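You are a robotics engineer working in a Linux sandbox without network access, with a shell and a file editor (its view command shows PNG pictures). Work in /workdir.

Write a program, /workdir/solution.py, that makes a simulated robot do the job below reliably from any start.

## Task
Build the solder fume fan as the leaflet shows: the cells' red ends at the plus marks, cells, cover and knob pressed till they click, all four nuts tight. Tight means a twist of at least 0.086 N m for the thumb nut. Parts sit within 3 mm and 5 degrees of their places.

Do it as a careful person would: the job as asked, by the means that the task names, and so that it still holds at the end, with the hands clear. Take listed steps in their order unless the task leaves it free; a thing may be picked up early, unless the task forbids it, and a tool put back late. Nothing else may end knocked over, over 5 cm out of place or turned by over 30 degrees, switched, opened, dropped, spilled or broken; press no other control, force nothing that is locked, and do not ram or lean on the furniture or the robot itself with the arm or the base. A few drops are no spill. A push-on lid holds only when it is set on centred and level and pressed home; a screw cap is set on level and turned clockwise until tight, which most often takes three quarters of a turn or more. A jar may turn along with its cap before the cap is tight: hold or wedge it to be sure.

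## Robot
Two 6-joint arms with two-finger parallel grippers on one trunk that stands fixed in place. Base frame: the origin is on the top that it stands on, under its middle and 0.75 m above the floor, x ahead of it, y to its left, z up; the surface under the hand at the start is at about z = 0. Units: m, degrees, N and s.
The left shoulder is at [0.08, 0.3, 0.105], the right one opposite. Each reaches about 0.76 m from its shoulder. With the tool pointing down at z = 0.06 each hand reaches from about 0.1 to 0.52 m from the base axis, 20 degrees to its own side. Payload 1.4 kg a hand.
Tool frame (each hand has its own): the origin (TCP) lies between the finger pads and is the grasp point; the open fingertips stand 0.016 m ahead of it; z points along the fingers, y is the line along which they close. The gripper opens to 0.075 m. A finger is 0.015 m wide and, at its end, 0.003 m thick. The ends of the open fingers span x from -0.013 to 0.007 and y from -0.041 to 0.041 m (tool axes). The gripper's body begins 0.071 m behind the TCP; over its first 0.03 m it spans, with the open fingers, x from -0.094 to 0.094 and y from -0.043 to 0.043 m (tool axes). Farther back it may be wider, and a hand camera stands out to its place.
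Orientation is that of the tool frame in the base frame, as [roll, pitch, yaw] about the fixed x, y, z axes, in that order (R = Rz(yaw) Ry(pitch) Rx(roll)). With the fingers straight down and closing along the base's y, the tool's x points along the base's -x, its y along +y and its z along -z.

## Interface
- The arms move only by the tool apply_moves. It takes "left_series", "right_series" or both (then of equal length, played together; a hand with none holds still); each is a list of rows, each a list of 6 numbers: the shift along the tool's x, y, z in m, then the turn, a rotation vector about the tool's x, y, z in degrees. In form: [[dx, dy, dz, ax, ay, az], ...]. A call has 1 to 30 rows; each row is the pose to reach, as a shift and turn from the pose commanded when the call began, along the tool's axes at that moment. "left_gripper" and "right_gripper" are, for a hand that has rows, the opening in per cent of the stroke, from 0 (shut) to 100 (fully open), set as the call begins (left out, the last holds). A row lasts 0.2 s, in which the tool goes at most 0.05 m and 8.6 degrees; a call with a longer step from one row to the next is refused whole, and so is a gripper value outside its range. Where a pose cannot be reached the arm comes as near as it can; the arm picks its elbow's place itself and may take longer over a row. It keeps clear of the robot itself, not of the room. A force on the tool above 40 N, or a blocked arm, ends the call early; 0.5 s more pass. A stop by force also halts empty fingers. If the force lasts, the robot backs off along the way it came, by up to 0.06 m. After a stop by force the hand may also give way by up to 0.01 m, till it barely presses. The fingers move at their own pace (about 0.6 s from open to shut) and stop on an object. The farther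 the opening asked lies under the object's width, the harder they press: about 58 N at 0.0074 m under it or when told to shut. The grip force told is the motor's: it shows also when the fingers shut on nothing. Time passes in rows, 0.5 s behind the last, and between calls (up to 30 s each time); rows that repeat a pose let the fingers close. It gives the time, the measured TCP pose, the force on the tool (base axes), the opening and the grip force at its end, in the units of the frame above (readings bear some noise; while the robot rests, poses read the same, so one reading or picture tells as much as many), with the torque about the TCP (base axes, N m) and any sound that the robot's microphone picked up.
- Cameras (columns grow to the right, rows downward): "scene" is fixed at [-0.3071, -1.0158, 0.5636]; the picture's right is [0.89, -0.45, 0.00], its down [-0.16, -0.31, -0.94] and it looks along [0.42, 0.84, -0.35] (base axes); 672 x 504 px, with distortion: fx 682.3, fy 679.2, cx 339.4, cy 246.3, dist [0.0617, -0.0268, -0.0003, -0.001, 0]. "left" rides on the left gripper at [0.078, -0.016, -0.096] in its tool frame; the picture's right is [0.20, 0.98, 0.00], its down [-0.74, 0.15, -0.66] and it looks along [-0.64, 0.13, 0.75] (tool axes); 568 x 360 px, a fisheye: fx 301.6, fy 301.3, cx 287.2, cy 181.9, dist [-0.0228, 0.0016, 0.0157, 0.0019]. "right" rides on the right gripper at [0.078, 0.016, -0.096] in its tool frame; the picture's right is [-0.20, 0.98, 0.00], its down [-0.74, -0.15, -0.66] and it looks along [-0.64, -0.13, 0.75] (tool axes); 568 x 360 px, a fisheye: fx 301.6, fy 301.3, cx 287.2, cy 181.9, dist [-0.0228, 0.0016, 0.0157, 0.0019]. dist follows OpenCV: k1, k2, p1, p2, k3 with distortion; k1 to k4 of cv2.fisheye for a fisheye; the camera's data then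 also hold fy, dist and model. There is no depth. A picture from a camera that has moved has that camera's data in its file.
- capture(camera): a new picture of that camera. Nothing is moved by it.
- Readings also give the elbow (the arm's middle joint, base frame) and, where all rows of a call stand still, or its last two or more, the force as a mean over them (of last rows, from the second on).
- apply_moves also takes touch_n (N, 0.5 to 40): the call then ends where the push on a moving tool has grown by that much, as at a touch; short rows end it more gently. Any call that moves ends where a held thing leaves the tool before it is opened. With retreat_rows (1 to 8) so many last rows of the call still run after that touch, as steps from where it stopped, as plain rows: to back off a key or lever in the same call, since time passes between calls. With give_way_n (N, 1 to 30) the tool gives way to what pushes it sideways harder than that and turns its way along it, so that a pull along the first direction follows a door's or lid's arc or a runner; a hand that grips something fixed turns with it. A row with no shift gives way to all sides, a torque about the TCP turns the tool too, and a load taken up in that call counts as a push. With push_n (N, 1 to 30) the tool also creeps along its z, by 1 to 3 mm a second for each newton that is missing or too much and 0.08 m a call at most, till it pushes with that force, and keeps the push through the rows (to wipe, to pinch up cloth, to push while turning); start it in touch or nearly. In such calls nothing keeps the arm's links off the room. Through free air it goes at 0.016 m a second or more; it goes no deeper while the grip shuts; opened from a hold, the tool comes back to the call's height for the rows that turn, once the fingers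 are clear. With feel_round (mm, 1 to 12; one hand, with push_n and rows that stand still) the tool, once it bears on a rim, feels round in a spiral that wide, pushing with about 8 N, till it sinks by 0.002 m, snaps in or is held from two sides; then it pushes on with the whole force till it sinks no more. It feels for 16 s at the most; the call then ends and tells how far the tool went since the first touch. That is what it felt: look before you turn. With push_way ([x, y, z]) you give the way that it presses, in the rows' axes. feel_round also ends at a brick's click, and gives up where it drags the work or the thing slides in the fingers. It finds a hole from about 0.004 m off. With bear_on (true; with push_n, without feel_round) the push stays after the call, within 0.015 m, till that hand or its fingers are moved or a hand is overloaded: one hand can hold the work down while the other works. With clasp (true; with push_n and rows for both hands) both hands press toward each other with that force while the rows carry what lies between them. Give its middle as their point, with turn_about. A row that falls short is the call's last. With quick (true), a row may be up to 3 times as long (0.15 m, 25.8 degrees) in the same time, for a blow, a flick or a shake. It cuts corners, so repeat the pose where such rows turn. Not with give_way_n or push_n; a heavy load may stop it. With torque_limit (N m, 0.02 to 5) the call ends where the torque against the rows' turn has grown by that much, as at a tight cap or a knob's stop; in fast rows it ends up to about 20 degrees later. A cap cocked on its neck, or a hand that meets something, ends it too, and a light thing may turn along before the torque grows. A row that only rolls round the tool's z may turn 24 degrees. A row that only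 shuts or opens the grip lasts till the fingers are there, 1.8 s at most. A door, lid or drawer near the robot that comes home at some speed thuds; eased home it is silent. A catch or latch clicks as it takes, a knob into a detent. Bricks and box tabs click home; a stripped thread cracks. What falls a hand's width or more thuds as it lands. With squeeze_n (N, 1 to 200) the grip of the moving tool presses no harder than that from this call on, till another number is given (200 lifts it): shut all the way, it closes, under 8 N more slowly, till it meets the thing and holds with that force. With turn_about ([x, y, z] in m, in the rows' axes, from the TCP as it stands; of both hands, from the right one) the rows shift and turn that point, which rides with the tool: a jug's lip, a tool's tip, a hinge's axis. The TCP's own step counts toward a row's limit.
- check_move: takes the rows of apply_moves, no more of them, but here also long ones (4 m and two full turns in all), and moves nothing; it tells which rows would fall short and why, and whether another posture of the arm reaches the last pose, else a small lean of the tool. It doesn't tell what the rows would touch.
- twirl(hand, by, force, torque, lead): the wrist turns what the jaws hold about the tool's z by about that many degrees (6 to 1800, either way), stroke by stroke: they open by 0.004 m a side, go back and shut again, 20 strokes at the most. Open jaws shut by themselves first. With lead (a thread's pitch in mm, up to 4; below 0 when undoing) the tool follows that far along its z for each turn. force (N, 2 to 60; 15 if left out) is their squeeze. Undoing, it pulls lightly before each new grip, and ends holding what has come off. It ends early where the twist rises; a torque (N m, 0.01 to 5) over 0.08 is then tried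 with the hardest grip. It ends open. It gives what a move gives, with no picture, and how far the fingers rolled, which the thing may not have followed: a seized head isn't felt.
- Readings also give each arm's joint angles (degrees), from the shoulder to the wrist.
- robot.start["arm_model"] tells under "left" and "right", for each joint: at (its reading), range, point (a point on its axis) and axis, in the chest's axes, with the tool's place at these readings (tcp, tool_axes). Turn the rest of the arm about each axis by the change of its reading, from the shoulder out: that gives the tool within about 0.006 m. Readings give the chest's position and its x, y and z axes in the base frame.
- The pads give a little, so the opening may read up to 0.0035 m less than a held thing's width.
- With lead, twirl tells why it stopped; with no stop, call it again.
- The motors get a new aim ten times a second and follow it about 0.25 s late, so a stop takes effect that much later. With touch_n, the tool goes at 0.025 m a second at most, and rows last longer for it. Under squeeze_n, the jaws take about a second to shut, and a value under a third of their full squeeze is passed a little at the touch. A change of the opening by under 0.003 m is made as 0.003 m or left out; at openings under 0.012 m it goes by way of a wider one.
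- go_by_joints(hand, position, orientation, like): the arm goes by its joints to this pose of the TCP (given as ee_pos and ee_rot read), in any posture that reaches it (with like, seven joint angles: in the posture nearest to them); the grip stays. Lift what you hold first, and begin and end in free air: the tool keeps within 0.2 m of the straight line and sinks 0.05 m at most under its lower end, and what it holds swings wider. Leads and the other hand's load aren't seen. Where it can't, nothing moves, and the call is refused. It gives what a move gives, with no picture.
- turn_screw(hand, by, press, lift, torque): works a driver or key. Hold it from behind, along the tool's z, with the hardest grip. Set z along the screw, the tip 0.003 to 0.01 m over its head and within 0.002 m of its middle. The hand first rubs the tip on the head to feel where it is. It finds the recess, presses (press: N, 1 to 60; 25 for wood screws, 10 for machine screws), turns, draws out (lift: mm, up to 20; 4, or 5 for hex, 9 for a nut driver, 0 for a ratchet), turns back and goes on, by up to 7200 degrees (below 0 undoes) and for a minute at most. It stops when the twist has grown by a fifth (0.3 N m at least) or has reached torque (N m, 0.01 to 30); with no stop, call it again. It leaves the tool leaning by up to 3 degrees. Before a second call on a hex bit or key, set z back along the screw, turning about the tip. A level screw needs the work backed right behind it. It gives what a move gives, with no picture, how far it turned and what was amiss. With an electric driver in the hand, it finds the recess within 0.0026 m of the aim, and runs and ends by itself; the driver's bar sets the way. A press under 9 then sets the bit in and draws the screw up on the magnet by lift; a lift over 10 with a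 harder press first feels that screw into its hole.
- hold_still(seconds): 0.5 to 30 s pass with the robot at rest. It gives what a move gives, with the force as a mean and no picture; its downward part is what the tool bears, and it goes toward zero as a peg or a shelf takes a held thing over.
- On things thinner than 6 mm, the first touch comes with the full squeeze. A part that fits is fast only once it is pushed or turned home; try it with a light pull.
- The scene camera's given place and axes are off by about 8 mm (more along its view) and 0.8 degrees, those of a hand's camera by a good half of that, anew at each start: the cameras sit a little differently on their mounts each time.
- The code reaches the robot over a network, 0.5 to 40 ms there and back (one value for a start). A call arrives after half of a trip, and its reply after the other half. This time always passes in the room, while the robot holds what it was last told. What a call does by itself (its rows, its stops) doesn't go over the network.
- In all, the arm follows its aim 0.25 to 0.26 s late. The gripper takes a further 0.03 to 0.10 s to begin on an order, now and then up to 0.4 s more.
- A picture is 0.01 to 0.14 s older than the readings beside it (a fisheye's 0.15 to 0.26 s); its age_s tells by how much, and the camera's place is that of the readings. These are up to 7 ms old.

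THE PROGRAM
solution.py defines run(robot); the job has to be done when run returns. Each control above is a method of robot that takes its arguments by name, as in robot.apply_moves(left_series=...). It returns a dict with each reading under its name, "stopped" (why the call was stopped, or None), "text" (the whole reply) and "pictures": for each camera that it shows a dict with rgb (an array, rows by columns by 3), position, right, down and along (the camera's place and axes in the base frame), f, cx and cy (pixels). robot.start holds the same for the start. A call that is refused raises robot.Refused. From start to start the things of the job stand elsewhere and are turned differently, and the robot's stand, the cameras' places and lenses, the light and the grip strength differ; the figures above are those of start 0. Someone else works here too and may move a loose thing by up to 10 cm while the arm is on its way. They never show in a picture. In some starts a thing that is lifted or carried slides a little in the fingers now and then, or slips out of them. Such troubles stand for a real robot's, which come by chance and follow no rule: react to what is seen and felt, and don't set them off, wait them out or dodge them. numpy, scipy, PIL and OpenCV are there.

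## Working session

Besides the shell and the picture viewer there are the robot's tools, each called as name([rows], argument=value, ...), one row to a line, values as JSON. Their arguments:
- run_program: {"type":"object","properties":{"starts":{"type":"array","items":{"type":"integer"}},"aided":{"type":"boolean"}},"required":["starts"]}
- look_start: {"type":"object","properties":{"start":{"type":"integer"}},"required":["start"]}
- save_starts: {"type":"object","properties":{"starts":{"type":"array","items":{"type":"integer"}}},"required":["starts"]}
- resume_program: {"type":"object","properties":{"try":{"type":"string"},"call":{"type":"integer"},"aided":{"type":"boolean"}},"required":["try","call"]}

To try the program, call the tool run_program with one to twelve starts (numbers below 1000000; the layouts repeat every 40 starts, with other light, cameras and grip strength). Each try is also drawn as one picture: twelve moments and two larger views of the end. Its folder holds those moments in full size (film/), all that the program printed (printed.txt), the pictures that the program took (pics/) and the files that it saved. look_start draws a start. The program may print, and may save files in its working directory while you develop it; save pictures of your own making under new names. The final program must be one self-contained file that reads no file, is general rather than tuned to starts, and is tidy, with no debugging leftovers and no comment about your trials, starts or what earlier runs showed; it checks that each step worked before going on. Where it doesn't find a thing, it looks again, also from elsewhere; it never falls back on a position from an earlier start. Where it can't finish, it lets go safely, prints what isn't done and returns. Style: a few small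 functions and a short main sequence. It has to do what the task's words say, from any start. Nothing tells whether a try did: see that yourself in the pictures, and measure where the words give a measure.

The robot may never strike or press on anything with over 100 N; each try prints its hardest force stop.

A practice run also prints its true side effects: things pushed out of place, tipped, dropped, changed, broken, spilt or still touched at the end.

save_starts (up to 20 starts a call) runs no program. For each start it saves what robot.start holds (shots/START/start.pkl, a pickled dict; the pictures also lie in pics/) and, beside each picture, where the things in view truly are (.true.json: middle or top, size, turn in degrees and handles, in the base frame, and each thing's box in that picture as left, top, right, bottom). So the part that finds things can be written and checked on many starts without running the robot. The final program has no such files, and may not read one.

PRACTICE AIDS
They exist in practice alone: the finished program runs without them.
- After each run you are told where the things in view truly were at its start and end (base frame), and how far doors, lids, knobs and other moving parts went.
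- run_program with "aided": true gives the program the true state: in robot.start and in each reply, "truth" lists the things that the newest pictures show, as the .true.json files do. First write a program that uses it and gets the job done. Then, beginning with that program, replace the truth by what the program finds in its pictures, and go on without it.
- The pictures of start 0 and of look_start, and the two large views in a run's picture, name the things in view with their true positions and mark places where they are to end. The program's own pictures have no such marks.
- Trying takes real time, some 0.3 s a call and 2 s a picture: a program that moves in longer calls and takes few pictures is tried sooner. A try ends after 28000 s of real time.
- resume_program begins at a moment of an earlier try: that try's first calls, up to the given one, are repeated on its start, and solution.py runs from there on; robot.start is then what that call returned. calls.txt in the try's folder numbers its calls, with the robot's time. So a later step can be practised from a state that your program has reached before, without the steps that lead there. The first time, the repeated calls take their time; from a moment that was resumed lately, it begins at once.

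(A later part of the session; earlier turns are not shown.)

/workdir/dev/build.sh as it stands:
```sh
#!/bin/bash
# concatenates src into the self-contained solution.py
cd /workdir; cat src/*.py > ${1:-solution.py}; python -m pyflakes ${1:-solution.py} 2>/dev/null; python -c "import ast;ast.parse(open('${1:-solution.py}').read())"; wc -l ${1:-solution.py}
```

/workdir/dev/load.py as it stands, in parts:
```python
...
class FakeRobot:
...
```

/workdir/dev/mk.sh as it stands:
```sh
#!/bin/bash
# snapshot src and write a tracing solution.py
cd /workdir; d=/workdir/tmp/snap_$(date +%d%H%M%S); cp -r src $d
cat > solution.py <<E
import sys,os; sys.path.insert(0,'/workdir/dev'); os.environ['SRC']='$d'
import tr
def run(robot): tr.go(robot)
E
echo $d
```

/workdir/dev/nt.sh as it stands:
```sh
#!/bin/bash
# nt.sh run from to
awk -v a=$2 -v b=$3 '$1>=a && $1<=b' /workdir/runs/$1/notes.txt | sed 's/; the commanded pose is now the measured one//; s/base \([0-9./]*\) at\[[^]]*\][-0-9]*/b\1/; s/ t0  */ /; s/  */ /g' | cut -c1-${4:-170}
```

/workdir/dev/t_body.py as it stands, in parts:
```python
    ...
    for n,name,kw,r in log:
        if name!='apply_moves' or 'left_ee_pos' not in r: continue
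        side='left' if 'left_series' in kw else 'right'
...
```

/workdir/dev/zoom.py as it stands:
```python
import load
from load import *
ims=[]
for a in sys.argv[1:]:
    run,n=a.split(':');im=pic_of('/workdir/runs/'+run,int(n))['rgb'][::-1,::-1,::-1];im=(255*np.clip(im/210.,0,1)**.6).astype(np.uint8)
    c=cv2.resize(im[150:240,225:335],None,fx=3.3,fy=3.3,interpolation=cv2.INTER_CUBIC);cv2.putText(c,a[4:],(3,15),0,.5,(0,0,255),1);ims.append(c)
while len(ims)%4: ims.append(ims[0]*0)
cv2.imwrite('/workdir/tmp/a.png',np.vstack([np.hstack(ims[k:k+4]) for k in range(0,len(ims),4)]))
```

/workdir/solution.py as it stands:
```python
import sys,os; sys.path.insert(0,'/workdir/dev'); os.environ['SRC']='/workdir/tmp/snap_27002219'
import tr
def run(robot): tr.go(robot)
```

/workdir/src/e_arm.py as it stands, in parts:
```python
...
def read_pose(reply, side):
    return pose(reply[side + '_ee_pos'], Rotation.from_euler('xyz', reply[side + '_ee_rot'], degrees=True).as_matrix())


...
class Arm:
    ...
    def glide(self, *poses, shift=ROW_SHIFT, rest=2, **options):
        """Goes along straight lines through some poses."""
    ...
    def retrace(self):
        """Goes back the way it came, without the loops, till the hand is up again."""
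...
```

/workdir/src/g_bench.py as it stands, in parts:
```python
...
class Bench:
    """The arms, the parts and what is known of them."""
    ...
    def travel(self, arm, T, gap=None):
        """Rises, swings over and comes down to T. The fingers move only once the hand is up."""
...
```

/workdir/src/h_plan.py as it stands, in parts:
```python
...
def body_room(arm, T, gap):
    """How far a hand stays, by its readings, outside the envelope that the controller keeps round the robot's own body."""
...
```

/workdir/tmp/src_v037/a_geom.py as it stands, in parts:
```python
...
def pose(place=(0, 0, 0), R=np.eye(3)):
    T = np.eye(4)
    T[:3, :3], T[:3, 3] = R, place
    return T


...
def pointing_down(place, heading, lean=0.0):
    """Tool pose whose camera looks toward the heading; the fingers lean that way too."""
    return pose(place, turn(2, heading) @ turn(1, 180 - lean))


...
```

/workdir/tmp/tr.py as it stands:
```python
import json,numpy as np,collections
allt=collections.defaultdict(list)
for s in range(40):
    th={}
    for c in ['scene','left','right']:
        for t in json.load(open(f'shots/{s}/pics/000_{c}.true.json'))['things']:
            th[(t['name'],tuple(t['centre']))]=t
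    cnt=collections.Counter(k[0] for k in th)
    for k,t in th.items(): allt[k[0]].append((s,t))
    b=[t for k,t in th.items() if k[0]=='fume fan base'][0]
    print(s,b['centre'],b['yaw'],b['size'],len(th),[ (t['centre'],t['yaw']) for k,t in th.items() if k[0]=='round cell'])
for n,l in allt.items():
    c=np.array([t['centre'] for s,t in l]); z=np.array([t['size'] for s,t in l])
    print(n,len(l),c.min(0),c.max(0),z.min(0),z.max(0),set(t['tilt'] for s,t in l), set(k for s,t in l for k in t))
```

```bash
cd /workdir; bash dev/nt.sh 037_start223 565 600 200; cat dev/t_dry.py | head -40; bash dev/build.sh tmp/sol_test.py
```

```text
567 approach l f0.80 nut 0.75/46 at[124.1 322.8 -0.1]-0 miss[-12.3 -14.7 -38.5|0.1 0.2 -0.5] trim[0.0 0.0 -1.0
569 approach l f0.73 nut 0.77/48 at[124. 323.2 -0.1]1 miss[-1.8 -3.4 -11.8|0.3 0.0 0.6] trim[1.8 0.6 -0.5
571 approach l f0.73 nut 0.74/48 at[124. 323.4 -0.1]1 miss[-2.5 -3.2 -11.8|0.2 -0.1 0.5] trim[3.1 1.3 0.1
573 approach l f0.75 nut 0.80/50 at[123.7 323.5 -0.1]1 miss[-1.1 -1.0 -1.9|0.0 -0.1 -0.2] trim[2.6 0.7 -1.0
574 t1142 grip 0.0 -> 15.5 55N
575 pick l f0.63 nut 0.46/42 in[0.0 0.0 0.0|0.0 0.0 0.0] LOST 
576 t1143 !! Setback: the nut needs another grip. @try_step,mount,__init__
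576 t1143 aside nut
580 put_aside l f0.92 nut 0.68/41 in[2.9 -1.0 -0.8|-0.7 -2.1 -0.3] 
582 t1161 grip 21.9 -> 21.8 1N
583 t1163 choose left at[263. -67.8 0. ]150 lean 0 head -60 cost 0.3 ideal 0.4
586 approach l f0.97 nut 0.77/47 at[264.6 -67.9 0. ]150 miss[3.9 1.7 -40.3|-0.0 0.1 -0.7] trim[0.0 0.0 -1.0
588 approach l f0.95 nut 0.62/48 at[264.9 -67.9 0. ]150 miss[-0.4 0.2 -12.7|0.1 0.2 -0.8] trim[-0.5 0.0 -1.1
590 approach l f0.86 nut 0.53/49 at[265. -68. 0.]150 miss[-0.8 0.7 -1.4|0.2 0.3 -1.0] trim[-1.1 0.5 -1.9
591 t1176 grip 0.0 -> 15.5 55N
592 pick l f0.90 nut 0.62/33 in[0.1 0.1 -0.1|0.0 -1.6 0.0] 
596 enter l f0.97 nut 0.50/33 in[-0.1 0.1 -0.2|0.1 -1.4 0.0] b0.00/0 
598 enter l f0.96 nut 0.56/33 in[-0.1 0.1 -0.1|0.1 -1.9 0.0] b0.50/62 
600 enter l f0.97 nut 0.57/33 in[-0.1 0.1 -0.1|0.1 -1.9 0.0] b0.50/62 lastmiss[-0.6 0.4 -0.0|0.0 0.0 -0.0]
"""kinematic dry run: no pictures, perfect arm"""
import load
from load import *
import traceback;VERB=os.environ.get('V')
class Dry:
    Refused=KeyError
    def __init__(s):
        s.start=dict(FakeRobot.start);s.r=dict(s.start);s.T={k:read_pose(s.r,k) for k in PIL};s.t=0;s.n=0;s.b=None;s.kind=None;s.minroom=1;s.tight=set();s.pics=0
    def apply_moves(s,**kw):
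        side='left' if 'left_series' in kw else 'right';rows=np.array(kw[side+'_series']);k=3 if kw.get('quick') else 1;assert 1<=len(rows)<=30
        P=[pose()]+[pose(r[:3],Rotation.from_rotvec(r[3:],degrees=True).as_matrix()) for r in rows]
        for A,B in zip(P,P[1:]):
            t=twist_between(A,B)
            assert np.linalg.norm(t[:3])<=.05*k and np.degrees(np.linalg.norm(t[3:]))<=8.6*k,('step',t)
        arm=s.b.arms[side=='right']
        for B in P[1:]:
            q=arm_angles(inverse(arm.pillar)@s.T[side]@B);assert arm.tool.room(q)>-3,q
            T=arm.tool.pose_at(q)
            if T[0,3]<.24:
                c=Obstacles([s.b.trunk]).clearances(arm,T,round(min(kw.get(side+'_gripper',arm.tool.gap/.00075)*.00075,.075),3));s.minroom=min(s.minroom,c.min())
                if c.min()<0 and VERB: print(s.kind,side,[f.name for f in traceback.extract_stack()[-7:-2]],T[:3,3]*1e3,q,c*1e3)
        stop=False
        if 'torque_limit' in kw and s.step.part.parent is s.b.base:
            s.strokes.append(np.abs(rows[-1,3:]).max());stop=s.step.part in s.tight or sum(s.strokes)>2300
            if stop: s.tight.add(s.step.part);P=P[:1]
        s.T[side]=s.T[side]@P[-1];s.t+=.2*len(rows)+.5;s.n+=1
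        r=s.r;r[side+'_ee_pos']=s.T[side][:3,3];r[side+'_ee_rot']=Rotation.from_matrix(s.T[side][:3,:3]).as_euler('xyz',degrees=True)
        if side+'_gripper' in kw:
            g=kw[side+'_gripper']*.00075;w=(GRIPS[s.kind][0]-1.2)*MM if s.kind else 0
            r[side+'_finger_gap']=max(g,w);r[side+'_grasp_force']=10*(g<w)
        r['stopped']=None;r['heard']='snap'
        if stop: r['stopped']='torque'
        return r
def one(s):
    r=Dry();b=Bench(r);r.b=b;out=[];t0=time.process_time()
    b.trunk.put(None,pose(),np.zeros(6))
    for t in truth_of(s):
        th=[x for x in b.things if x.kind==kind_of(t) and not x.known]
        if th: th[0].put(None,true_pose(t),np.zeros(6))
    for k,t in enumerate(b.things):
1737 tmp/sol_test.py
```

```bash
cd /workdir/dev; python zoom.py 037_start223:569 037_start223:571 037_start223:573 037_start223:575 037_start223:579 037_start223:592 037_start69:352 037_start25:402
```

```text
Traceback (most recent call last):
  File "/workdir/dev/zoom.py", line 5, in <module>
    run,n=a.split(':');im=pic_of('/workdir/runs/'+run,int(n))['rgb'][::-1,::-1,::-1];im=(255*np.clip(im/210.,0,1)**.6).astype(np.uint8)
                          ~~~~~~^^^^^^^^^^^^^^^^^^^^^^^^^^^^^
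  File "/workdir/dev/load.py", line 68, in pic_of
    p=fs[caps.index(n)];j=json.load(open(p[:-3]+'json'));j['rgb']=cv2.imread(p)[:,:,::-1];return j
         ~~~~~~~~~~^^^
ValueError: 579 is not in list
```

```bash
cd /workdir/dev; python zoom.py 037_start223:569 037_start223:571 037_start223:573 037_start223:575 037_start223:580 037_start223:592 037_start69:352 037_start25:402; bash nt.sh 037_start223 562 567 200
```

```text
562 t1110 heard None F [-0.4 -1.5 -0.7]
562 t1110 stroke angle 57 by 3 h 0.00 STOP [0.08, -0.11, 0.01]
563 t1111 grip 29.0 -> 28.7 0N
564 t1113 STEP 15 nut cpu 158 rss 296
564 t1113 choose left at[123.4 323. -0.1]-0 lean -28 head 97 tilt 20 cost 9.1 ideal 0.4
567 approach l f0.80 nut 0.75/46 at[124.1 322.8 -0.1]-0 miss[-12.3 -14.7 -38.5|0.1 0.2 -0.5] trim[0.0 0.0 -1.0
```

View /workdir/tmp/a.png

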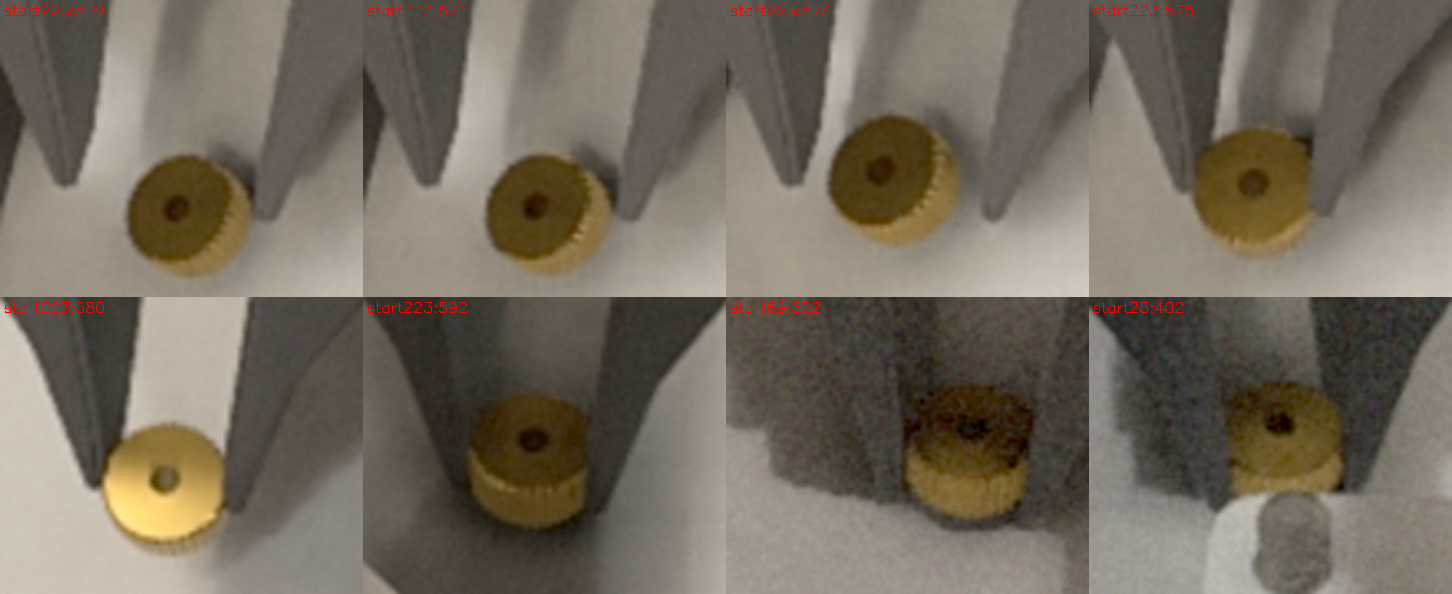

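```bash
cd /workdir; bash dev/mk.sh; cd dev; timeout 500 python - <<'E'
import load
from load import *
r=FakeRobot();b=Bench(r);arm=b.arms[0];b.trunk.put(None,pose(),np.zeros(6))
class R:
    Refused=KeyError
    def __init__(s): s.r=dict(r.start);s.T=read_pose(s.r,'left')
    def apply_moves(s,**kw):
        rows=np.array(kw['left_series']);s.T=s.T@pose(rows[-1,:3],Rotation.from_rotvec(rows[-1,3:],degrees=True).as_matrix())
        s.r['left_ee_pos']=s.T[:3,3];s.r['left_ee_rot']=Rotation.from_matrix(s.T[:3,:3]).as_euler('xyz',degrees=True);s.r['stopped']=None;print(len(rows),s.T[:3,3].round(3));return s.r
arm.robot=R()
b.travel(arm,pointing_down((.2,.1,.05),30));arm.glide(pointing_down((.2,.1,.02),30));arm.glide(pointing_down((.2,.1,.05),30));arm.glide(pointing_down((.25,.1,.02),60));print(len(arm.trail));arm.retrace();print(arm.tool.T[:3,3]);print(body_room(arm,pointing_down((.12,.05,.02),0),0.02))
E
```

```text
/workdir/tmp/snap_27020141
2 [0.4  0.3  0.13]
15 [0.2  0.1  0.05]
5 [0.2  0.1  0.02]
5 [0.2  0.1  0.05]
9 [0.25 0.1  0.02]
28
11 [0.22 0.1  0.14]
[0.22 0.11 0.14]
-0.0038248235377062343
```

run_program(starts=[69,231,210,335,336,337,339,340,341,342,346,348])

```text
start 69: the program ran to its end; ended at 1312 s after 671 calls; force stops 0; side effects: none; picture: runs/038_start69/film.png
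truly, at the start (base frame, m): fume fan base middle [0.156, -0.018, 0.037], turned 2.0 degrees; rubber spacer middle [0.422, -0.193, 0.005], turned 62.0 degrees; rubber spacer middle [0.159, -0.233, 0.005], turned -95.0 degrees; rubber spacer middle [0.145, 0.065, 0.005], turned -98.0 degrees; rubber spacer middle [0.386, 0.034, 0.005], turned 117.0 degrees; square fan middle [0.405, 0.102, 0.013], turned -127.0 degrees; filter frame middle [0.337, -0.049, 0.006], turned 47.0 degrees; carbon filter middle [0.126, -0.127, 0.005], turned 81.0 degrees; fan guard middle [0.302, 0.055, 0.016], turned -91.0 degrees; round cell middle [0.285, 0.154, 0.014], turned -91.0 degrees; round cell middle [0.323, 0.153, 0.014], turned 89.0 degrees; thumb nut middle [0.012, 0.097, 0.006], turned 143.0 degrees; thumb nut middle [0.268, -0.026, 0.006], turned -166.0 degrees; thumb nut middle [0.169, 0.113, 0.006], turned -94.0 degrees; thumb nut middle [0.214, 0.106, 0.006], turned -158.0 degrees; cell cover middle [0.323, -0.158, 0.012], turned -91.0 degrees
truly, at the end (base frame, m): fume fan base middle [0.158, -0.02, 0.037], turned 1.0 degrees; rubber spacer middle [0.175, 0.014, 0.02], turned -21.0 degrees; rubber spacer middle [0.225, -0.036, 0.02], turned -126.0 degrees; rubber spacer middle [0.175, -0.036, 0.02], turned -111.0 degrees; square fan middle [0.2, -0.012, 0.037], turned -179.0 degrees; filter frame middle [0.2, -0.011, 0.056], turned 1.0 degrees; carbon filter middle [0.201, -0.011, 0.057], turned 91.0 degrees; fan guard middle [0.2, -0.011, 0.064], turned -179.0 degrees; thumb nut middle [0.175, 0.014, 0.073], turned 54.0 degrees; thumb nut middle [0.225, 0.014, 0.073], turned 132.0 degrees; thumb nut middle [0.175, -0.036, 0.073], turned -146.0 degrees;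 thumb nut middle [0.225, -0.036, 0.073], turned 128.0 degrees; cell cover middle [0.118, -0.012, 0.028], turned -180.0 degrees; speed knob middle [0.162, -0.054, 0.026], turned 5.0 degrees; green t-shirt middle [0.276, -0.345, 0.024], its own corners (two of the hem, then the upper outer ends) [[0.269, -0.315, 0.001], [0.257, -0.337, 0.001], [0.3, -0.394, 0.001], [0.196, -0.328, 0.007]], the middle of its top edge [0.337, -0.344, 0.01], 23% lying open; arcade stick case middle [0.227, 0.365, 0.042], turned -90.0 degrees
112 Setback: the knob is not where it should be.
271 Setback: the left hand was stopped (stopped in row 5 (left hand): the held thing left the tool; the commanded pose is now the measured one).
671 The fume fan is built.

start 231: the program ran to its end; ended at 1313 s after 634 calls; force stops 0; side effects: none; picture: runs/038_start231/film.png
truly, at the start (base frame, m): fume fan base middle [0.253, -0.022, 0.037], turned -91.0 degrees; rubber spacer middle [0.058, -0.121, 0.005], turned -120.0 degrees; rubber spacer middle [0.394, -0.118, 0.005], turned -96.0 degrees; rubber spacer middle [0.145, -0.013, 0.005], turned -14.0 degrees; square fan middle [0.456, 0.116, 0.013], turned 91.0 degrees; filter frame middle [0.478, -0.084, 0.006], turned -106.0 degrees; carbon filter middle [0.357, -0.044, 0.005], turned 170.0 degrees; fan guard middle [0.365, 0.073, 0.016], turned -90.0 degrees; round cell middle [0.346, 0.171, 0.014], turned -90.0 degrees; round cell middle [0.384, 0.171, 0.014], turned 90.0 degrees; thumb nut middle [0.124, 0.056, 0.006], turned 61.0 degrees; thumb nut middle [0.274, 0.127, 0.006], turned -91.0 degrees; thumb nut middle [0.096, 0.003, 0.006], turned -174.0 degrees; cell cover middle [0.416, -0.19, 0.012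], turned 23.0 degrees; speed knob middle [0.347, 0.008, 0.008], turned -37.0 degrees; blue arcade button middle [0.409, 0.303, 0.016], turned -90.0 degrees
truly, at the end (base frame, m): fume fan base middle [0.253, -0.022, 0.037], turned -91.0 degrees; rubber spacer middle [0.236, -0.038, 0.02], turned -170.0 degrees; rubber spacer middle [0.285, -0.089, 0.02], turned -57.0 degrees; rubber spacer middle [0.235, -0.088, 0.02], turned -85.0 degrees; square fan middle [0.261, -0.064, 0.037], turned 89.0 degrees; filter frame middle [0.261, -0.064, 0.056], turned 179.0 degrees; carbon filter middle [0.261, -0.063, 0.057], turned 179.0 degrees; fan guard middle [0.26, -0.064, 0.064], turned 179.0 degrees; thumb nut middle [0.235, -0.088, 0.073], turned 53.0 degrees; thumb nut middle [0.285, -0.089, 0.073], turned -8.0 degrees; thumb nut middle [0.236, -0.038, 0.073], turned -150.0 degrees; thumb nut middle [0.286, -0.039, 0.073], turned 123.0 degrees; cell cover middle [0.262, 0.018, 0.028], turned 89.0 degrees; speed knob middle [0.219, -0.025, 0.026], turned -130.0 degrees; arcade stick case middle [0.277, 0.365, 0.042], turned -90.0 degrees; green t-shirt middle [0.326, -0.345, 0.024], its own corners (two of the hem, then the upper outer ends) [[0.319, -0.315, 0.001], [0.307, -0.337, 0.001], [0.35, -0.394, 0.001], [0.246, -0.328, 0.007]], the middle of its top edge [0.387, -0.344, 0.01], 23% lying open
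634 The fume fan is built.

start 210: the program ran to its end; ended at 1642 s after 778 calls; force stops 0; side effects: none; picture: runs/038_start210/film.png
truly, at the start (base frame, m): fume fan base middle [0.204, 0.078, 0.037], turned -90.0 degrees; rubber spacer middle [0.101, 0.101, 0.005], turned 127.0 degrees; rubber spacer middle [0.2, -0.119, 0.005], turned 35.0 degrees; rubber spacer middle [0.252, -0.102, 0.005], turned -139.0 degrees; rubber spacer middle [0.085, 0.148, 0.005], turned -32.0 degrees; square fan middle [0.422, 0.171, 0.013], turned -95.0 degrees; filter frame middle [0.42, 0.067, 0.006], turned -25.0 degrees; carbon filter middle [0.003, 0.164, 0.005], turned 78.0 degrees; fan guard middle [0.325, 0.132, 0.016], turned -93.0 degrees; round cell middle [0.31, 0.23, 0.014], turned -93.0 degrees; round cell middle [0.348, 0.229, 0.014], turned 87.0 degrees; thumb nut middle [0.052, 0.176, 0.006], turned 179.0 degrees; thumb nut middle [0.104, 0.19, 0.006], turned -81.0 degrees; thumb nut middle [0.172, 0.197, 0.006], turned -111.0 degrees; thumb nut middle [0.228, 0.25, 0.006], turned -72.0 degrees; cell cover middle [0.351, -0.089, 0.012], turned -68.0 degrees
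truly, at the end (base frame, m): fume fan base middle [0.206, 0.076, 0.037], turned -92.0 degrees; rubber spacer middle [0.236, 0.008, 0.02], turned 6.0 degrees; rubber spacer middle [0.186, 0.01, 0.02], turned 66.0 degrees; square fan middle [0.212, 0.034, 0.037], turned -92.0 degrees; filter frame middle [0.212, 0.034, 0.056], turned -2.0 degrees; carbon filter middle [0.212, 0.035, 0.057], turned -2.0 degrees; fan guard middle [0.212, 0.034, 0.064], turned 178.0 degrees; thumb nut middle [0.188, 0.06, 0.073], turned 131.0 degrees; thumb nut middle [0.186, 0.01, 0.073], turned -178.0 degrees; thumb nut middle [0.238, 0.058, 0.073], turned 100.0 degrees; thumb nut middle [0.236, 0.008, 0.073], turned 170.0 degrees; cell cover middle [0.215, 0.116, 0.028], turned -92.0 degrees; speed knob middle [0.172, 0.074, 0.026], turned 121.0 degrees; red arcade button middle [0.359, 0.345, 0.016], turned 58.0 degrees; blue arcade button middle [0.359, 0.403, 0.016], turned -90.0 degrees; arcade stick case middle [0.227, 0.465, 0.042], turned -90.0 degrees
227 Setback: the spacer needs another grip.
283 Setback: the fingers did not get down round the spacer.
360 Setback: the left hand was stopped (stopped in row 26 (left hand): the arm was blocked; the commanded pose is now the measured one).
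361 Setback: the left hand was stopped (stopped in row 5 (left hand): the arm was blocked; the commanded pose is now the measured one).
368 Setback: no way leads to a pose.
371 Setback: the left hand was stopped (stopped in row 10 (left hand): the arm was blocked; the commanded pose is now the measured one).
376 Setback: no way leads to a pose.
394 Setback: the fingers did not get down round the filter.
401 Setback: no way leads to a pose.
406 Setback: no way leads to a pose.
408 Setback: the left hand was stopped (stopped in row 20 (left hand): the arm was blocked; the commanded pose is now the measured one).
416 Setback: no way leads to a pose.
420 Setback: no way leads to a pose.
778 The fume fan is built.

start 335: the program ran to its end; ended at 1261 s after 637 calls; force stops 0; side effects: none; picture: runs/038_start335/film.png
truly, at the start (base frame, m): fume fan base middle [0.255, -0.088, 0.037], turned -99.0 degrees; rubber spacer middle [0.127, -0.289, 0.005], turned -78.0 degrees; rubber spacer middle [0.275, -0.248, 0.005], turned -52.0 degrees; rubber spacer middle [0.165, -0.178, 0.005], turned -88.0 degrees; rubber spacer middle [0.148, 0.005, 0.005], turned -78.0 degrees; square fan middle [0.464, 0.043, 0.013], turned -91.0 degrees; filter frame middle [0.468, -0.111, 0.006], turned 173.0 degrees; carbon filter middle [0.371, -0.119, 0.005], turned -128.0 degrees; fan guard middle [0.371, 0.018, 0.016], turned -95.0 degrees; round cell middle [0.289, 0.123, 0.009], turned -82.0 degrees; round cell middle [0.398, 0.114, 0.014], turned 85.0 degrees; thumb nut middle [0.141, 0.058, 0.006], turned -118.0 degrees; thumb nut middle [0.151, 0.138, 0.006], turned -29.0 degrees; thumb nut middle [0.221, 0.138, 0.006], turned -93.0 degrees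; thumb nut middle [0.268, 0.101, 0.006], turned -65.0 degrees; cell cover middle [0.461, -0.234, 0.012], turned 11.0 degrees
truly, at the end (base frame, m): fume fan base middle [0.258, -0.085, 0.037], turned -97.0 degrees; rubber spacer middle [0.233, -0.149, 0.02], turned 78.0 degrees; rubber spacer middle [0.282, -0.155, 0.02], turned -58.0 degrees; rubber spacer middle [0.288, -0.106, 0.02], turned 179.0 degrees; rubber spacer middle [0.239, -0.099, 0.02], turned -170.0 degrees; square fan middle [0.26, -0.127, 0.037], turned 173.0 degrees; filter frame middle [0.26, -0.128, 0.056], turned 173.0 degrees; carbon filter middle [0.261, -0.127, 0.057], turned -97.0 degrees; fan guard middle [0.26, -0.128, 0.064], turned -98.0 degrees; thumb nut middle [0.282, -0.156, 0.073], turned 134.0 degrees; thumb nut middle [0.232, -0.149, 0.073], turned -40.0 degrees; thumb nut middle [0.239, -0.1, 0.073], turned -149.0 degrees; thumb nut middle [0.288, -0.106, 0.073], turned -123.0 degrees; cell cover middle [0.271, -0.046, 0.028], turned 83.0 degrees; speed knob middle [0.223, -0.085, 0.026], turned 143.0 degrees; arcade stick case middle [0.277, 0.315, 0.042], turned -90.0 degrees
637 The fume fan is built.

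start 336: the program ran to its end; ended at 1310 s after 672 calls; force stops 0; side effects: none; picture: runs/038_start336/film.png
truly, at the start (base frame, m): fume fan base middle [0.253, -0.023, 0.037], turned -91.0 degrees; rubber spacer middle [0.188, 0.118, 0.005], turned 164.0 degrees; rubber spacer middle [0.146, -0.002, 0.005], turned 156.0 degrees; rubber spacer middle [0.409, -0.18, 0.005], turned -156.0 degrees; rubber spacer middle [0.108, -0.162, 0.005], turned -54.0 degrees; square fan middle [0.473, 0.017, 0.013], turned -50.0 degrees; filter frame middle [0.333, -0.165, 0.006], turned 167.0 degrees; carbon filter middle [0.143, -0.087, 0.005], turned 13.0 degrees; fan guard middle [0.377, 0.022, 0.016], turned -85.0 degrees; round cell middle [0.321, 0.159, 0.009], turned 90.0 degrees; round cell middle [0.387, 0.121, 0.014], turned 95.0 degrees; thumb nut middle [0.107, 0.175, 0.006], turned 51.0 degrees; thumb nut middle [0.183, 0.16, 0.006], turned -69.0 degrees; thumb nut middle [0.224, 0.149, 0.006], turned 137.0 degrees; thumb nut middle [0.279, 0.107, 0.006], turned -12.0 degrees; cell cover middle [0.438, -0.107, 0.012], turned -46.0 degrees
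truly, at the end (base frame, m): fume fan base middle [0.255, -0.025, 0.037], turned -92.0 degrees; rubber spacer middle [0.286, -0.093, 0.02], turned 92.0 degrees; rubber spacer middle [0.238, -0.041, 0.02], turned 176.0 degrees; rubber spacer middle [0.236, -0.091, 0.02], turned -42.0 degrees; square fan middle [0.262, -0.067, 0.037], turned -1.0 degrees; filter frame middle [0.263, -0.067, 0.056], turned 178.0 degrees; carbon filter middle [0.262, -0.066, 0.057], turned -2.0 degrees; fan guard middle [0.262, -0.067, 0.064], turned -92.0 degrees; thumb nut middle [0.236, -0.092, 0.073], turned 94.0 degrees; thumb nut middle [0.238, -0.042, 0.073], turned -112.0 degrees; thumb nut middle [0.288, -0.043, 0.073], turned 18.0 degrees; thumb nut middle [0.286, -0.093, 0.073], turned -70.0 degrees; cell cover middle [0.265, 0.015, 0.028], turned 88.0 degrees; speed knob middle [0.221, -0.028, 0.026], turned -165.0 degrees; arcade stick case middle [0.277, 0.365, 0.042], turned -90.0 degrees; green t-shirt middle [0.326, -0.345, 0.024], its own corners (two of the hem, then the upper outer ends) [[0.319, -0.315, 0.001], [0.307, -0.337, 0.001], [0.35, -0.394, 0.001], [0.246, -0.328, 0.007]], the middle of its top edge [0.387, -0.344, 0.01], 23% lying open
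69 Setback: the cell needs another grip.
672 The fume fan is built.

start 337: the program ran to its end; ended at 1256 s after 653 calls; force stops 0; side effects: none; picture: runs/038_start337/film.png
truly, at the start (base frame, m): fume fan base middle [0.262, 0.061, 0.037], turned -95.0 degrees; rubber spacer middle [0.178, 0.031, 0.005], turned 131.0 degrees; rubber spacer middle [0.352, 0.024, 0.005], turned -155.0 degrees; rubber spacer middle [0.173, 0.116, 0.005], turned -114.0 degrees; rubber spacer middle [0.427, -0.161, 0.005], turned 118.0 degrees; square fan middle [0.465, 0.167, 0.013], turned -90.0 degrees; filter frame middle [0.451, 0.008, 0.006], turned -120.0 degrees; carbon filter middle [0.213, -0.149, 0.005], turned 40.0 degrees; fan guard middle [0.364, 0.118, 0.016], turned -92.0 degrees; round cell middle [0.349, 0.217, 0.014], turned -92.0 degrees; round cell middle [0.387, 0.216, 0.014], turned 88.0 degrees; thumb nut middle [0.19, 0.196, 0.006], turned 157.0 degrees; thumb nut middle [0.078, 0.154, 0.006], turned -9.0 degrees; thumb nut middle [0.177, 0.155, 0.006], turned 38.0 degrees; thumb nut middle [0.241, 0.19, 0.006], turned -79.0 degrees; cell cover middle [0.394, -0.086, 0.012], turned -1.0 degrees
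truly, at the end (base frame, m): fume fan base middle [0.261, 0.058, 0.037], turned -96.0 degrees; rubber spacer middle [0.286, -0.012, 0.02], turned 138.0 degrees; rubber spacer middle [0.237, -0.007, 0.02], turned 123.0 degrees; square fan middle [0.264, 0.016, 0.037], turned 174.0 degrees; filter frame middle [0.265, 0.016, 0.056], turned -96.0 degrees; carbon filter middle [0.264, 0.017, 0.057], turned -6.0 degrees; fan guard middle [0.264, 0.016, 0.064], turned 174.0 degrees; thumb nut middle [0.237, -0.007, 0.073], turned 73.0 degrees; thumb nut middle [0.292, 0.038, 0.073], turned -17.0 degrees; thumb nut middle [0.287, -0.012, 0.073], turned -16.0 degrees; thumb nut middle [0.242, 0.043, 0.073], turned -171.0 degrees; cell cover middle [0.273, 0.097, 0.028], turned 84.0 degrees; speed knob middle [0.226, 0.058, 0.026], turned 128.0 degrees; arcade stick case middle [0.277, 0.415, 0.042], turned -90.0 degrees; green t-shirt middle [0.326, -0.295, 0.024], its own corners (two of the hem, then the upper outer ends) [[0.319, -0.265, 0.001], [0.307, -0.287, 0.001], [0.35, -0.344, 0.001], [0.246, -0.278, 0.007]], the middle of its top edge [0.387, -0.294, 0.01], 23% lying open; blue arcade button middle [0.409, 0.353, 0.016], turned -90.0 degrees
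653 The fume fan is built.

start 339: the program ran to its end; ended at 1264 s after 636 calls; force stops 0; side effects: none; picture: runs/038_start339/film.png
truly, at the start (base frame, m): fume fan base middle [0.25, 0.024, 0.037], turned -97.0 degrees; rubber spacer middle [0.134, 0.123, 0.005], turned 52.0 degrees; rubber spacer middle [0.115, 0.077, 0.005], turned 4.0 degrees; rubber spacer middle [0.166, -0.024, 0.005], turned 89.0 degrees; rubber spacer middle [0.18, -0.244, 0.005], turned 179.0 degrees; square fan middle [0.464, 0.033, 0.013], turned -173.0 degrees; filter frame middle [0.453, -0.152, 0.006], turned -54.0 degrees; carbon filter middle [0.114, -0.054, 0.005], turned -38.0 degrees; fan guard middle [0.365, 0.073, 0.016], turned -90.0 degrees; round cell middle [0.304, 0.191, 0.009], turned 90.0 degrees; round cell middle [0.384, 0.171, 0.014], turned 90.0 degrees; thumb nut middle [0.248, 0.21, 0.006], turned -38.0 degrees; thumb nut middle [0.116, 0.039, 0.006], turned -128.0 degrees; thumb nut middle [0.26, 0.144, 0.006], turned 130.0 degrees; thumb nut middle [0.196, 0.141, 0.006], turned -134.0 degrees; cell cover middle [0.36, -0.13, 0.012], turned 95.0 degrees
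truly, at the end (base frame, m): fume fan base middle [0.251, 0.024, 0.037], turned -97.0 degrees; rubber spacer middle [0.276, -0.046, 0.02], turned -30.0 degrees; rubber spacer middle [0.226, -0.04, 0.02], turned -101.0 degrees; square fan middle [0.254, -0.018, 0.037], turned 83.0 degrees; filter frame middle [0.254, -0.018, 0.056], turned -97.0 degrees; carbon filter middle [0.255, -0.018, 0.057], turned -8.0 degrees; fan guard middle [0.254, -0.018, 0.064], turned -97.0 degrees; thumb nut middle [0.226, -0.04, 0.073], turned -138.0 degrees; thumb nut middle [0.276, -0.047, 0.073], turned 122.0 degrees; thumb nut middle [0.232, 0.009, 0.073], turned 99.0 degrees; thumb nut middle [0.282, 0.003, 0.073], turned 180.0 degrees; cell cover middle [0.264, 0.063, 0.028], turned 83.0 degrees; speed knob middle [0.217, 0.024, 0.026], turned 137.0 degrees; arcade stick case middle [0.277, 0.365, 0.042], turned -90.0 degrees; green t-shirt middle [0.326, -0.345, 0.024], its own corners (two of the hem, then the upper outer ends) [[0.319, -0.315, 0.001], [0.307, -0.337, 0.001], [0.35, -0.394, 0.001], [0.246, -0.328, 0.007]], the middle of its top edge [0.387, -0.344, 0.01], 23% lying open; yellow arcade button middle [0.409, 0.361, 0.016], turned 95.0 degrees
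636 The fume fan is built.

start 340: the program ran to its end; ended at 1415 s after 712 calls; force stops 0; side effects: none; picture: runs/038_start340/film.png
truly, at the start (base frame, m): fume fan base middle [0.181, -0.095, 0.037], turned 132.0 degrees; rubber spacer middle [0.041, -0.154, 0.005], turned -122.0 degrees; rubber spacer middle [0.4, -0.279, 0.005], turned -10.0 degrees; rubber spacer middle [0.445, -0.317, 0.005], turned -7.0 degrees; rubber spacer middle [0.323, -0.193, 0.005], turned -96.0 degrees; square fan middle [0.463, 0.021, 0.013], turned -69.0 degrees; filter frame middle [0.481, -0.099, 0.006], turned 175.0 degrees; carbon filter middle [0.11, 0.067, 0.005], turned 131.0 degrees; fan guard middle [0.365, -0.027, 0.016], turned -90.0 degrees; round cell middle [0.346, 0.071, 0.014], turned -90.0 degrees; round cell middle [0.384, 0.071, 0.014], turned 90.0 degrees; thumb nut middle [0.3, 0.047, 0.006], turned -81.0 degrees; thumb nut middle [0.304, -0.075, 0.006], turned -124.0 degrees; thumb nut middle [0.249, 0.09, 0.006], turned 150.0 degrees; thumb nut middle [0.239, 0.024, 0.006], turned 132.0 degrees; cell cover middle [0.229, -0.269, 0.012], turned 67.0 degrees
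truly, at the end (base frame, m): fume fan base middle [0.179, -0.092, 0.037], turned 132.0 degrees; rubber spacer middle [0.147, -0.032, 0.02], turned 172.0 degrees; rubber spacer middle [0.143, -0.102, 0.02], turned 118.0 degrees; rubber spacer middle [0.11, -0.065, 0.02], turned -9.0 degrees; square fan middle [0.145, -0.067, 0.037], turned -48.0 degrees; filter frame middle [0.146, -0.067, 0.056], turned -138.0 degrees; carbon filter middle [0.145, -0.067, 0.057], turned 132.0 degrees; fan guard middle [0.145, -0.067, 0.064], turned -48.0 degrees; thumb nut middle [0.18, -0.068, 0.073], turned -163.0 degrees; thumb nut middle [0.11, -0.065, 0.073], turned -83.0 degrees; thumb nut middle [0.147, -0.031, 0.073], turned 112.0 degrees; thumb nut middle [0.143, -0.102, 0.073], turned 77.0 degrees; cell cover middle [0.2, -0.128, 0.028], turned -48.0 degrees; speed knob middle [0.202, -0.067, 0.026], turned 114.0 degrees; green t-shirt middle [0.326, -0.445, 0.024], its own corners (two of the hem, then the upper outer ends) [[0.319, -0.415, 0.001], [0.307, -0.437, 0.001], [0.35, -0.494, 0.001], [0.246, -0.428, 0.007]], the middle of its top edge [0.387, -0.444, 0.01], 23% lying open; arcade stick case middle [0.277, 0.265, 0.042], turned -90.0 degrees
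188 Setback: the spacer needs another grip.
712 The fume fan is built.

start 341: the program ran to its end; ended at 1310 s after 657 calls; force stops 0; side effects: none; picture: runs/038_start341/film.png
truly, at the start (base frame, m): fume fan base middle [0.263, -0.012, 0.037], turned -88.0 degrees; rubber spacer middle [0.44, -0.121, 0.005], turned -133.0 degrees; rubber spacer middle [0.488, -0.004, 0.005], turned -136.0 degrees; rubber spacer middle [0.143, -0.014, 0.005], turned -136.0 degrees; rubber spacer middle [0.066, -0.16, 0.005], turned 37.0 degrees; square fan middle [0.472, 0.112, 0.013], turned -68.0 degrees; filter frame middle [0.473, -0.204, 0.006], turned -100.0 degrees; carbon filter middle [0.379, -0.042, 0.005], turned 15.0 degrees; fan guard middle [0.365, 0.073, 0.016], turned -90.0 degrees; round cell middle [0.346, 0.171, 0.014], turned -90.0 degrees; round cell middle [0.384, 0.171, 0.014], turned 90.0 degrees; thumb nut middle [0.211, 0.187, 0.006], turned 90.0 degrees; thumb nut middle [0.105, 0.021, 0.006], turned 48.0 degrees; thumb nut middle [0.289, 0.191, 0.006], turned -23.0 degrees; thumb nut middle [0.29, 0.116, 0.006], turned -103.0 degrees; cell cover middle [0.366, -0.176, 0.012], turned -80.0 degrees
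truly, at the end (base frame, m): fume fan base middle [0.265, -0.011, 0.037], turned -89.0 degrees; rubber spacer middle [0.248, -0.029, 0.02], turned 112.0 degrees; rubber spacer middle [0.249, -0.078, 0.02], turned -153.0 degrees; rubber spacer middle [0.299, -0.078, 0.02], turned 176.0 degrees; rubber spacer middle [0.299, -0.028, 0.02], turned -52.0 degrees; square fan middle [0.274, -0.053, 0.037], turned -90.0 degrees; filter frame middle [0.274, -0.053, 0.056], turned -89.0 degrees; carbon filter middle [0.274, -0.053, 0.057], turned 91.0 degrees; fan guard middle [0.274, -0.054, 0.064], turned -179.0 degrees; thumb nut middle [0.249, -0.029, 0.073], turned 110.0 degrees; thumb nut middle [0.299, -0.078, 0.073], turned -37.0 degrees; thumb nut middle [0.249, -0.079, 0.073], turned -113.0 degrees; thumb nut middle [0.299, -0.028, 0.073], turned -168.0 degrees; cell cover middle [0.273, 0.029, 0.028], turned -89.0 degrees; speed knob middle [0.231, -0.016, 0.026], turned -149.0 degrees; arcade stick case middle [0.277, 0.365, 0.042], turned -90.0 degrees
657 The fume fan is built.

start 342: the program ran to its end; ended at 1343 s after 670 calls; force stops 0; side effects: none; picture: runs/038_start342/film.png
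truly, at the start (base frame, m): fume fan base middle [0.245, -0.009, 0.037], turned -96.0 degrees; rubber spacer middle [0.2, -0.186, 0.005], turned 28.0 degrees; rubber spacer middle [0.157, -0.145, 0.005], turned 5.0 degrees; rubber spacer middle [0.285, 0.127, 0.005], turned 104.0 degrees; rubber spacer middle [0.123, -0.042, 0.005], turned 130.0 degrees; square fan middle [0.476, 0.097, 0.013], turned 35.0 degrees; filter frame middle [0.476, -0.179, 0.006], turned 92.0 degrees; carbon filter middle [0.305, -0.133, 0.005], turned -85.0 degrees; fan guard middle [0.379, 0.065, 0.016], turned -90.0 degrees; round cell middle [0.36, 0.163, 0.014], turned -90.0 degrees; round cell middle [0.398, 0.163, 0.014], turned 90.0 degrees; thumb nut middle [0.079, 0.167, 0.006], turned -52.0 degrees; thumb nut middle [0.109, 0.028, 0.006], turned -68.0 degrees; thumb nut middle [0.145, 0.115, 0.006], turned -38.0 degrees; thumb nut middle [0.27, 0.174, 0.006], turned 53.0 degrees; cell cover middle [0.384, -0.161, 0.012], turned -98.0 degrees
truly, at the end (base frame, m): fume fan base middle [0.239, -0.011, 0.037], turned -101.0 degrees; rubber spacer middle [0.21, -0.073, 0.02], turned 89.0 degrees; rubber spacer middle [0.259, -0.083, 0.02], turned 61.0 degrees; square fan middle [0.239, -0.054, 0.037], turned -11.0 degrees; filter frame middle [0.239, -0.054, 0.056], turned 169.0 degrees; carbon filter middle [0.238, -0.053, 0.057], turned -11.0 degrees; fan guard middle [0.239, -0.054, 0.064], turned 169.0 degrees; thumb nut middle [0.219, -0.025, 0.073], turned -76.0 degrees; thumb nut middle [0.268, -0.034, 0.073], turned 174.0 degrees; thumb nut middle [0.259, -0.083, 0.073], turned -118.0 degrees; thumb nut middle [0.21, -0.074, 0.073], turned -22.0 degrees; cell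 cover middle [0.255, 0.027, 0.028], turned -101.0 degrees; speed knob middle [0.205, -0.009, 0.026], turned 148.0 degrees; arcade stick case middle [0.277, 0.365, 0.042], turned -90.0 degrees; green t-shirt middle [0.326, -0.345, 0.024], its own corners (two of the hem, then the upper outer ends) [[0.319, -0.315, 0.001], [0.307, -0.337, 0.001], [0.35, -0.394, 0.001], [0.246, -0.328, 0.007]], the middle of its top edge [0.387, -0.344, 0.01], 23% lying open; yellow arcade button middle [0.409, 0.361, 0.016], turned 95.0 degrees
670 The fume fan is built.

start 346: the program ran to its end; ended at 1240 s after 638 calls; force stops 0; side effects: none; picture: runs/038_start346/film.png
truly, at the start (base frame, m): fume fan base middle [0.195, -0.032, 0.037], turned 20.0 degrees; rubber spacer middle [0.178, -0.142, 0.005], turned 97.0 degrees; rubber spacer middle [0.449, -0.18, 0.005], turned 47.0 degrees; rubber spacer middle [0.475, -0.139, 0.005], turned 32.0 degrees; rubber spacer middle [0.313, -0.048, 0.005], turned 120.0 degrees; square fan middle [0.448, 0.082, 0.013], turned -89.0 degrees; filter frame middle [0.472, -0.038, 0.006], turned -104.0 degrees; carbon filter middle [0.333, -0.097, 0.005], turned 83.0 degrees; fan guard middle [0.365, 0.023, 0.016], turned -90.0 degrees; round cell middle [0.346, 0.121, 0.014], turned -90.0 degrees; round cell middle [0.384, 0.121, 0.014], turned 90.0 degrees; thumb nut middle [0.225, 0.066, 0.006], turned 114.0 degrees; thumb nut middle [0.132, 0.088, 0.006], turned -145.0 degrees; thumb nut middle [0.163, 0.147, 0.006], turned -162.0 degrees; thumb nut middle [0.252, 0.119, 0.006], turned -16.0 degrees; cell cover middle [0.305, -0.197, 0.012], turned 146.0 degrees
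truly, at the end (base frame, m): fume fan base middle [0.198, -0.034, 0.037], turned 18.0 degrees; rubber spacer middle [0.219, -0.045, 0.02], turned 36.0 degrees; rubber spacer middle [0.268, -0.03, 0.02], turned 7.0 degrees; rubber spacer middle [0.205, 0.002, 0.02], turned 133.0 degrees; square fan middle [0.236, -0.014, 0.037], turned 17.0 degrees; filter frame middle [0.236, -0.014, 0.056], turned -163.0 degrees; carbon filter middle [0.236, -0.014, 0.057], turned 107.0 degrees; fan guard middle [0.236, -0.014, 0.064], turned -163.0 degrees; thumb nut middle [0.267, -0.03, 0.073], turned 21.0 degrees; thumb nut middle [0.252, 0.017, 0.073], turned -145.0 degrees; thumb nut middle [0.205, 0.002, 0.073], turned 125.0 degrees; thumb nut middle [0.22, -0.046, 0.073], turned -84.0 degrees; cell cover middle [0.158, -0.039, 0.028], turned -162.0 degrees; speed knob middle [0.213, -0.066, 0.026], turned -174.0 degrees; arcade stick case middle [0.277, 0.315, 0.042], turned -90.0 degrees; green t-shirt middle [0.326, -0.395, 0.024], its own corners (two of the hem, then the upper outer ends) [[0.319, -0.365, 0.001], [0.307, -0.387, 0.001], [0.35, -0.444, 0.001], [0.246, -0.378, 0.007]], the middle of its top edge [0.387, -0.394, 0.01], 23% lying open
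638 The fume fan is built.

start 348: the program ran to its end; ended at 1318 s after 676 calls; force stops 0; side effects: none; picture: runs/038_start348/film.png
truly, at the start (base frame, m): fume fan base middle [0.23, 0.015, 0.037], turned -98.0 degrees; rubber spacer middle [0.279, 0.127, 0.005], turned -163.0 degrees; rubber spacer middle [0.145, 0.023, 0.005], turned 88.0 degrees; rubber spacer middle [0.224, 0.204, 0.005], turned 149.0 degrees; rubber spacer middle [0.119, -0.142, 0.005], turned 153.0 degrees; square fan middle [0.457, 0.135, 0.013], turned -85.0 degrees; filter frame middle [0.458, 0.02, 0.006], turned -99.0 degrees; carbon filter middle [0.444, -0.067, 0.005], turned -168.0 degrees; fan guard middle [0.342, 0.088, 0.016], turned -92.0 degrees; round cell middle [0.326, 0.187, 0.014], turned -92.0 degrees; round cell middle [0.364, 0.186, 0.014], turned 88.0 degrees; thumb nut middle [0.153, 0.19, 0.006], turned 16.0 degrees; thumb nut middle [0.096, 0.11, 0.006], turned -10.0 degrees; thumb nut middle [0.188, 0.256, 0.006], turned 20.0 degrees; thumb nut middle [0.182, 0.144, 0.006], turned -118.0 degrees; cell cover middle [0.366, -0.102, 0.012], turned -93.0 degrees
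truly, at the end (base frame, m): fume fan base middle [0.236, 0.011, 0.037], turned -95.0 degrees; rubber spacer middle [0.214, -0.055, 0.02], turned 149.0 degrees; rubber spacer middle [0.263, -0.059, 0.02], turned 44.0 degrees; square fan middle [0.24, -0.032, 0.037], turned -95.0 degrees; filter frame middle [0.24, -0.032, 0.056], turned -95.0 degrees; carbon filter middle [0.24, -0.031, 0.057], turned -95.0 degrees; fan guard middle [0.241, -0.031, 0.064], turned 175.0 degrees; thumb nut middle [0.217, -0.005, 0.073], turned -29.0 degrees; thumb nut middle [0.263, -0.059, 0.073], turned -34.0 degrees; thumb nut middle [0.213, -0.055, 0.073], turned -162.0 degrees; thumb nut middle [0.267, -0.009, 0.073], turned -101.0 degrees; cell cover middle [0.247, 0.05, 0.028], turned -95.0 degrees; speed knob middle [0.201, 0.01, 0.026], turned -148.0 degrees; arcade stick case middle [0.277, 0.415, 0.042], turned -90.0 degrees; green t-shirt middle [0.326, -0.295, 0.024], its own corners (two of the hem, then the upper outer ends) [[0.319, -0.265, 0.001], [0.307, -0.287, 0.001], [0.35, -0.344, 0.001], [0.246, -0.278, 0.007]], the middle of its top edge [0.387, -0.294, 0.01], 23% lying open; blue arcade button middle [0.409, 0.353, 0.016], turned -90.0 degrees
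676 The fume fan is built.
```

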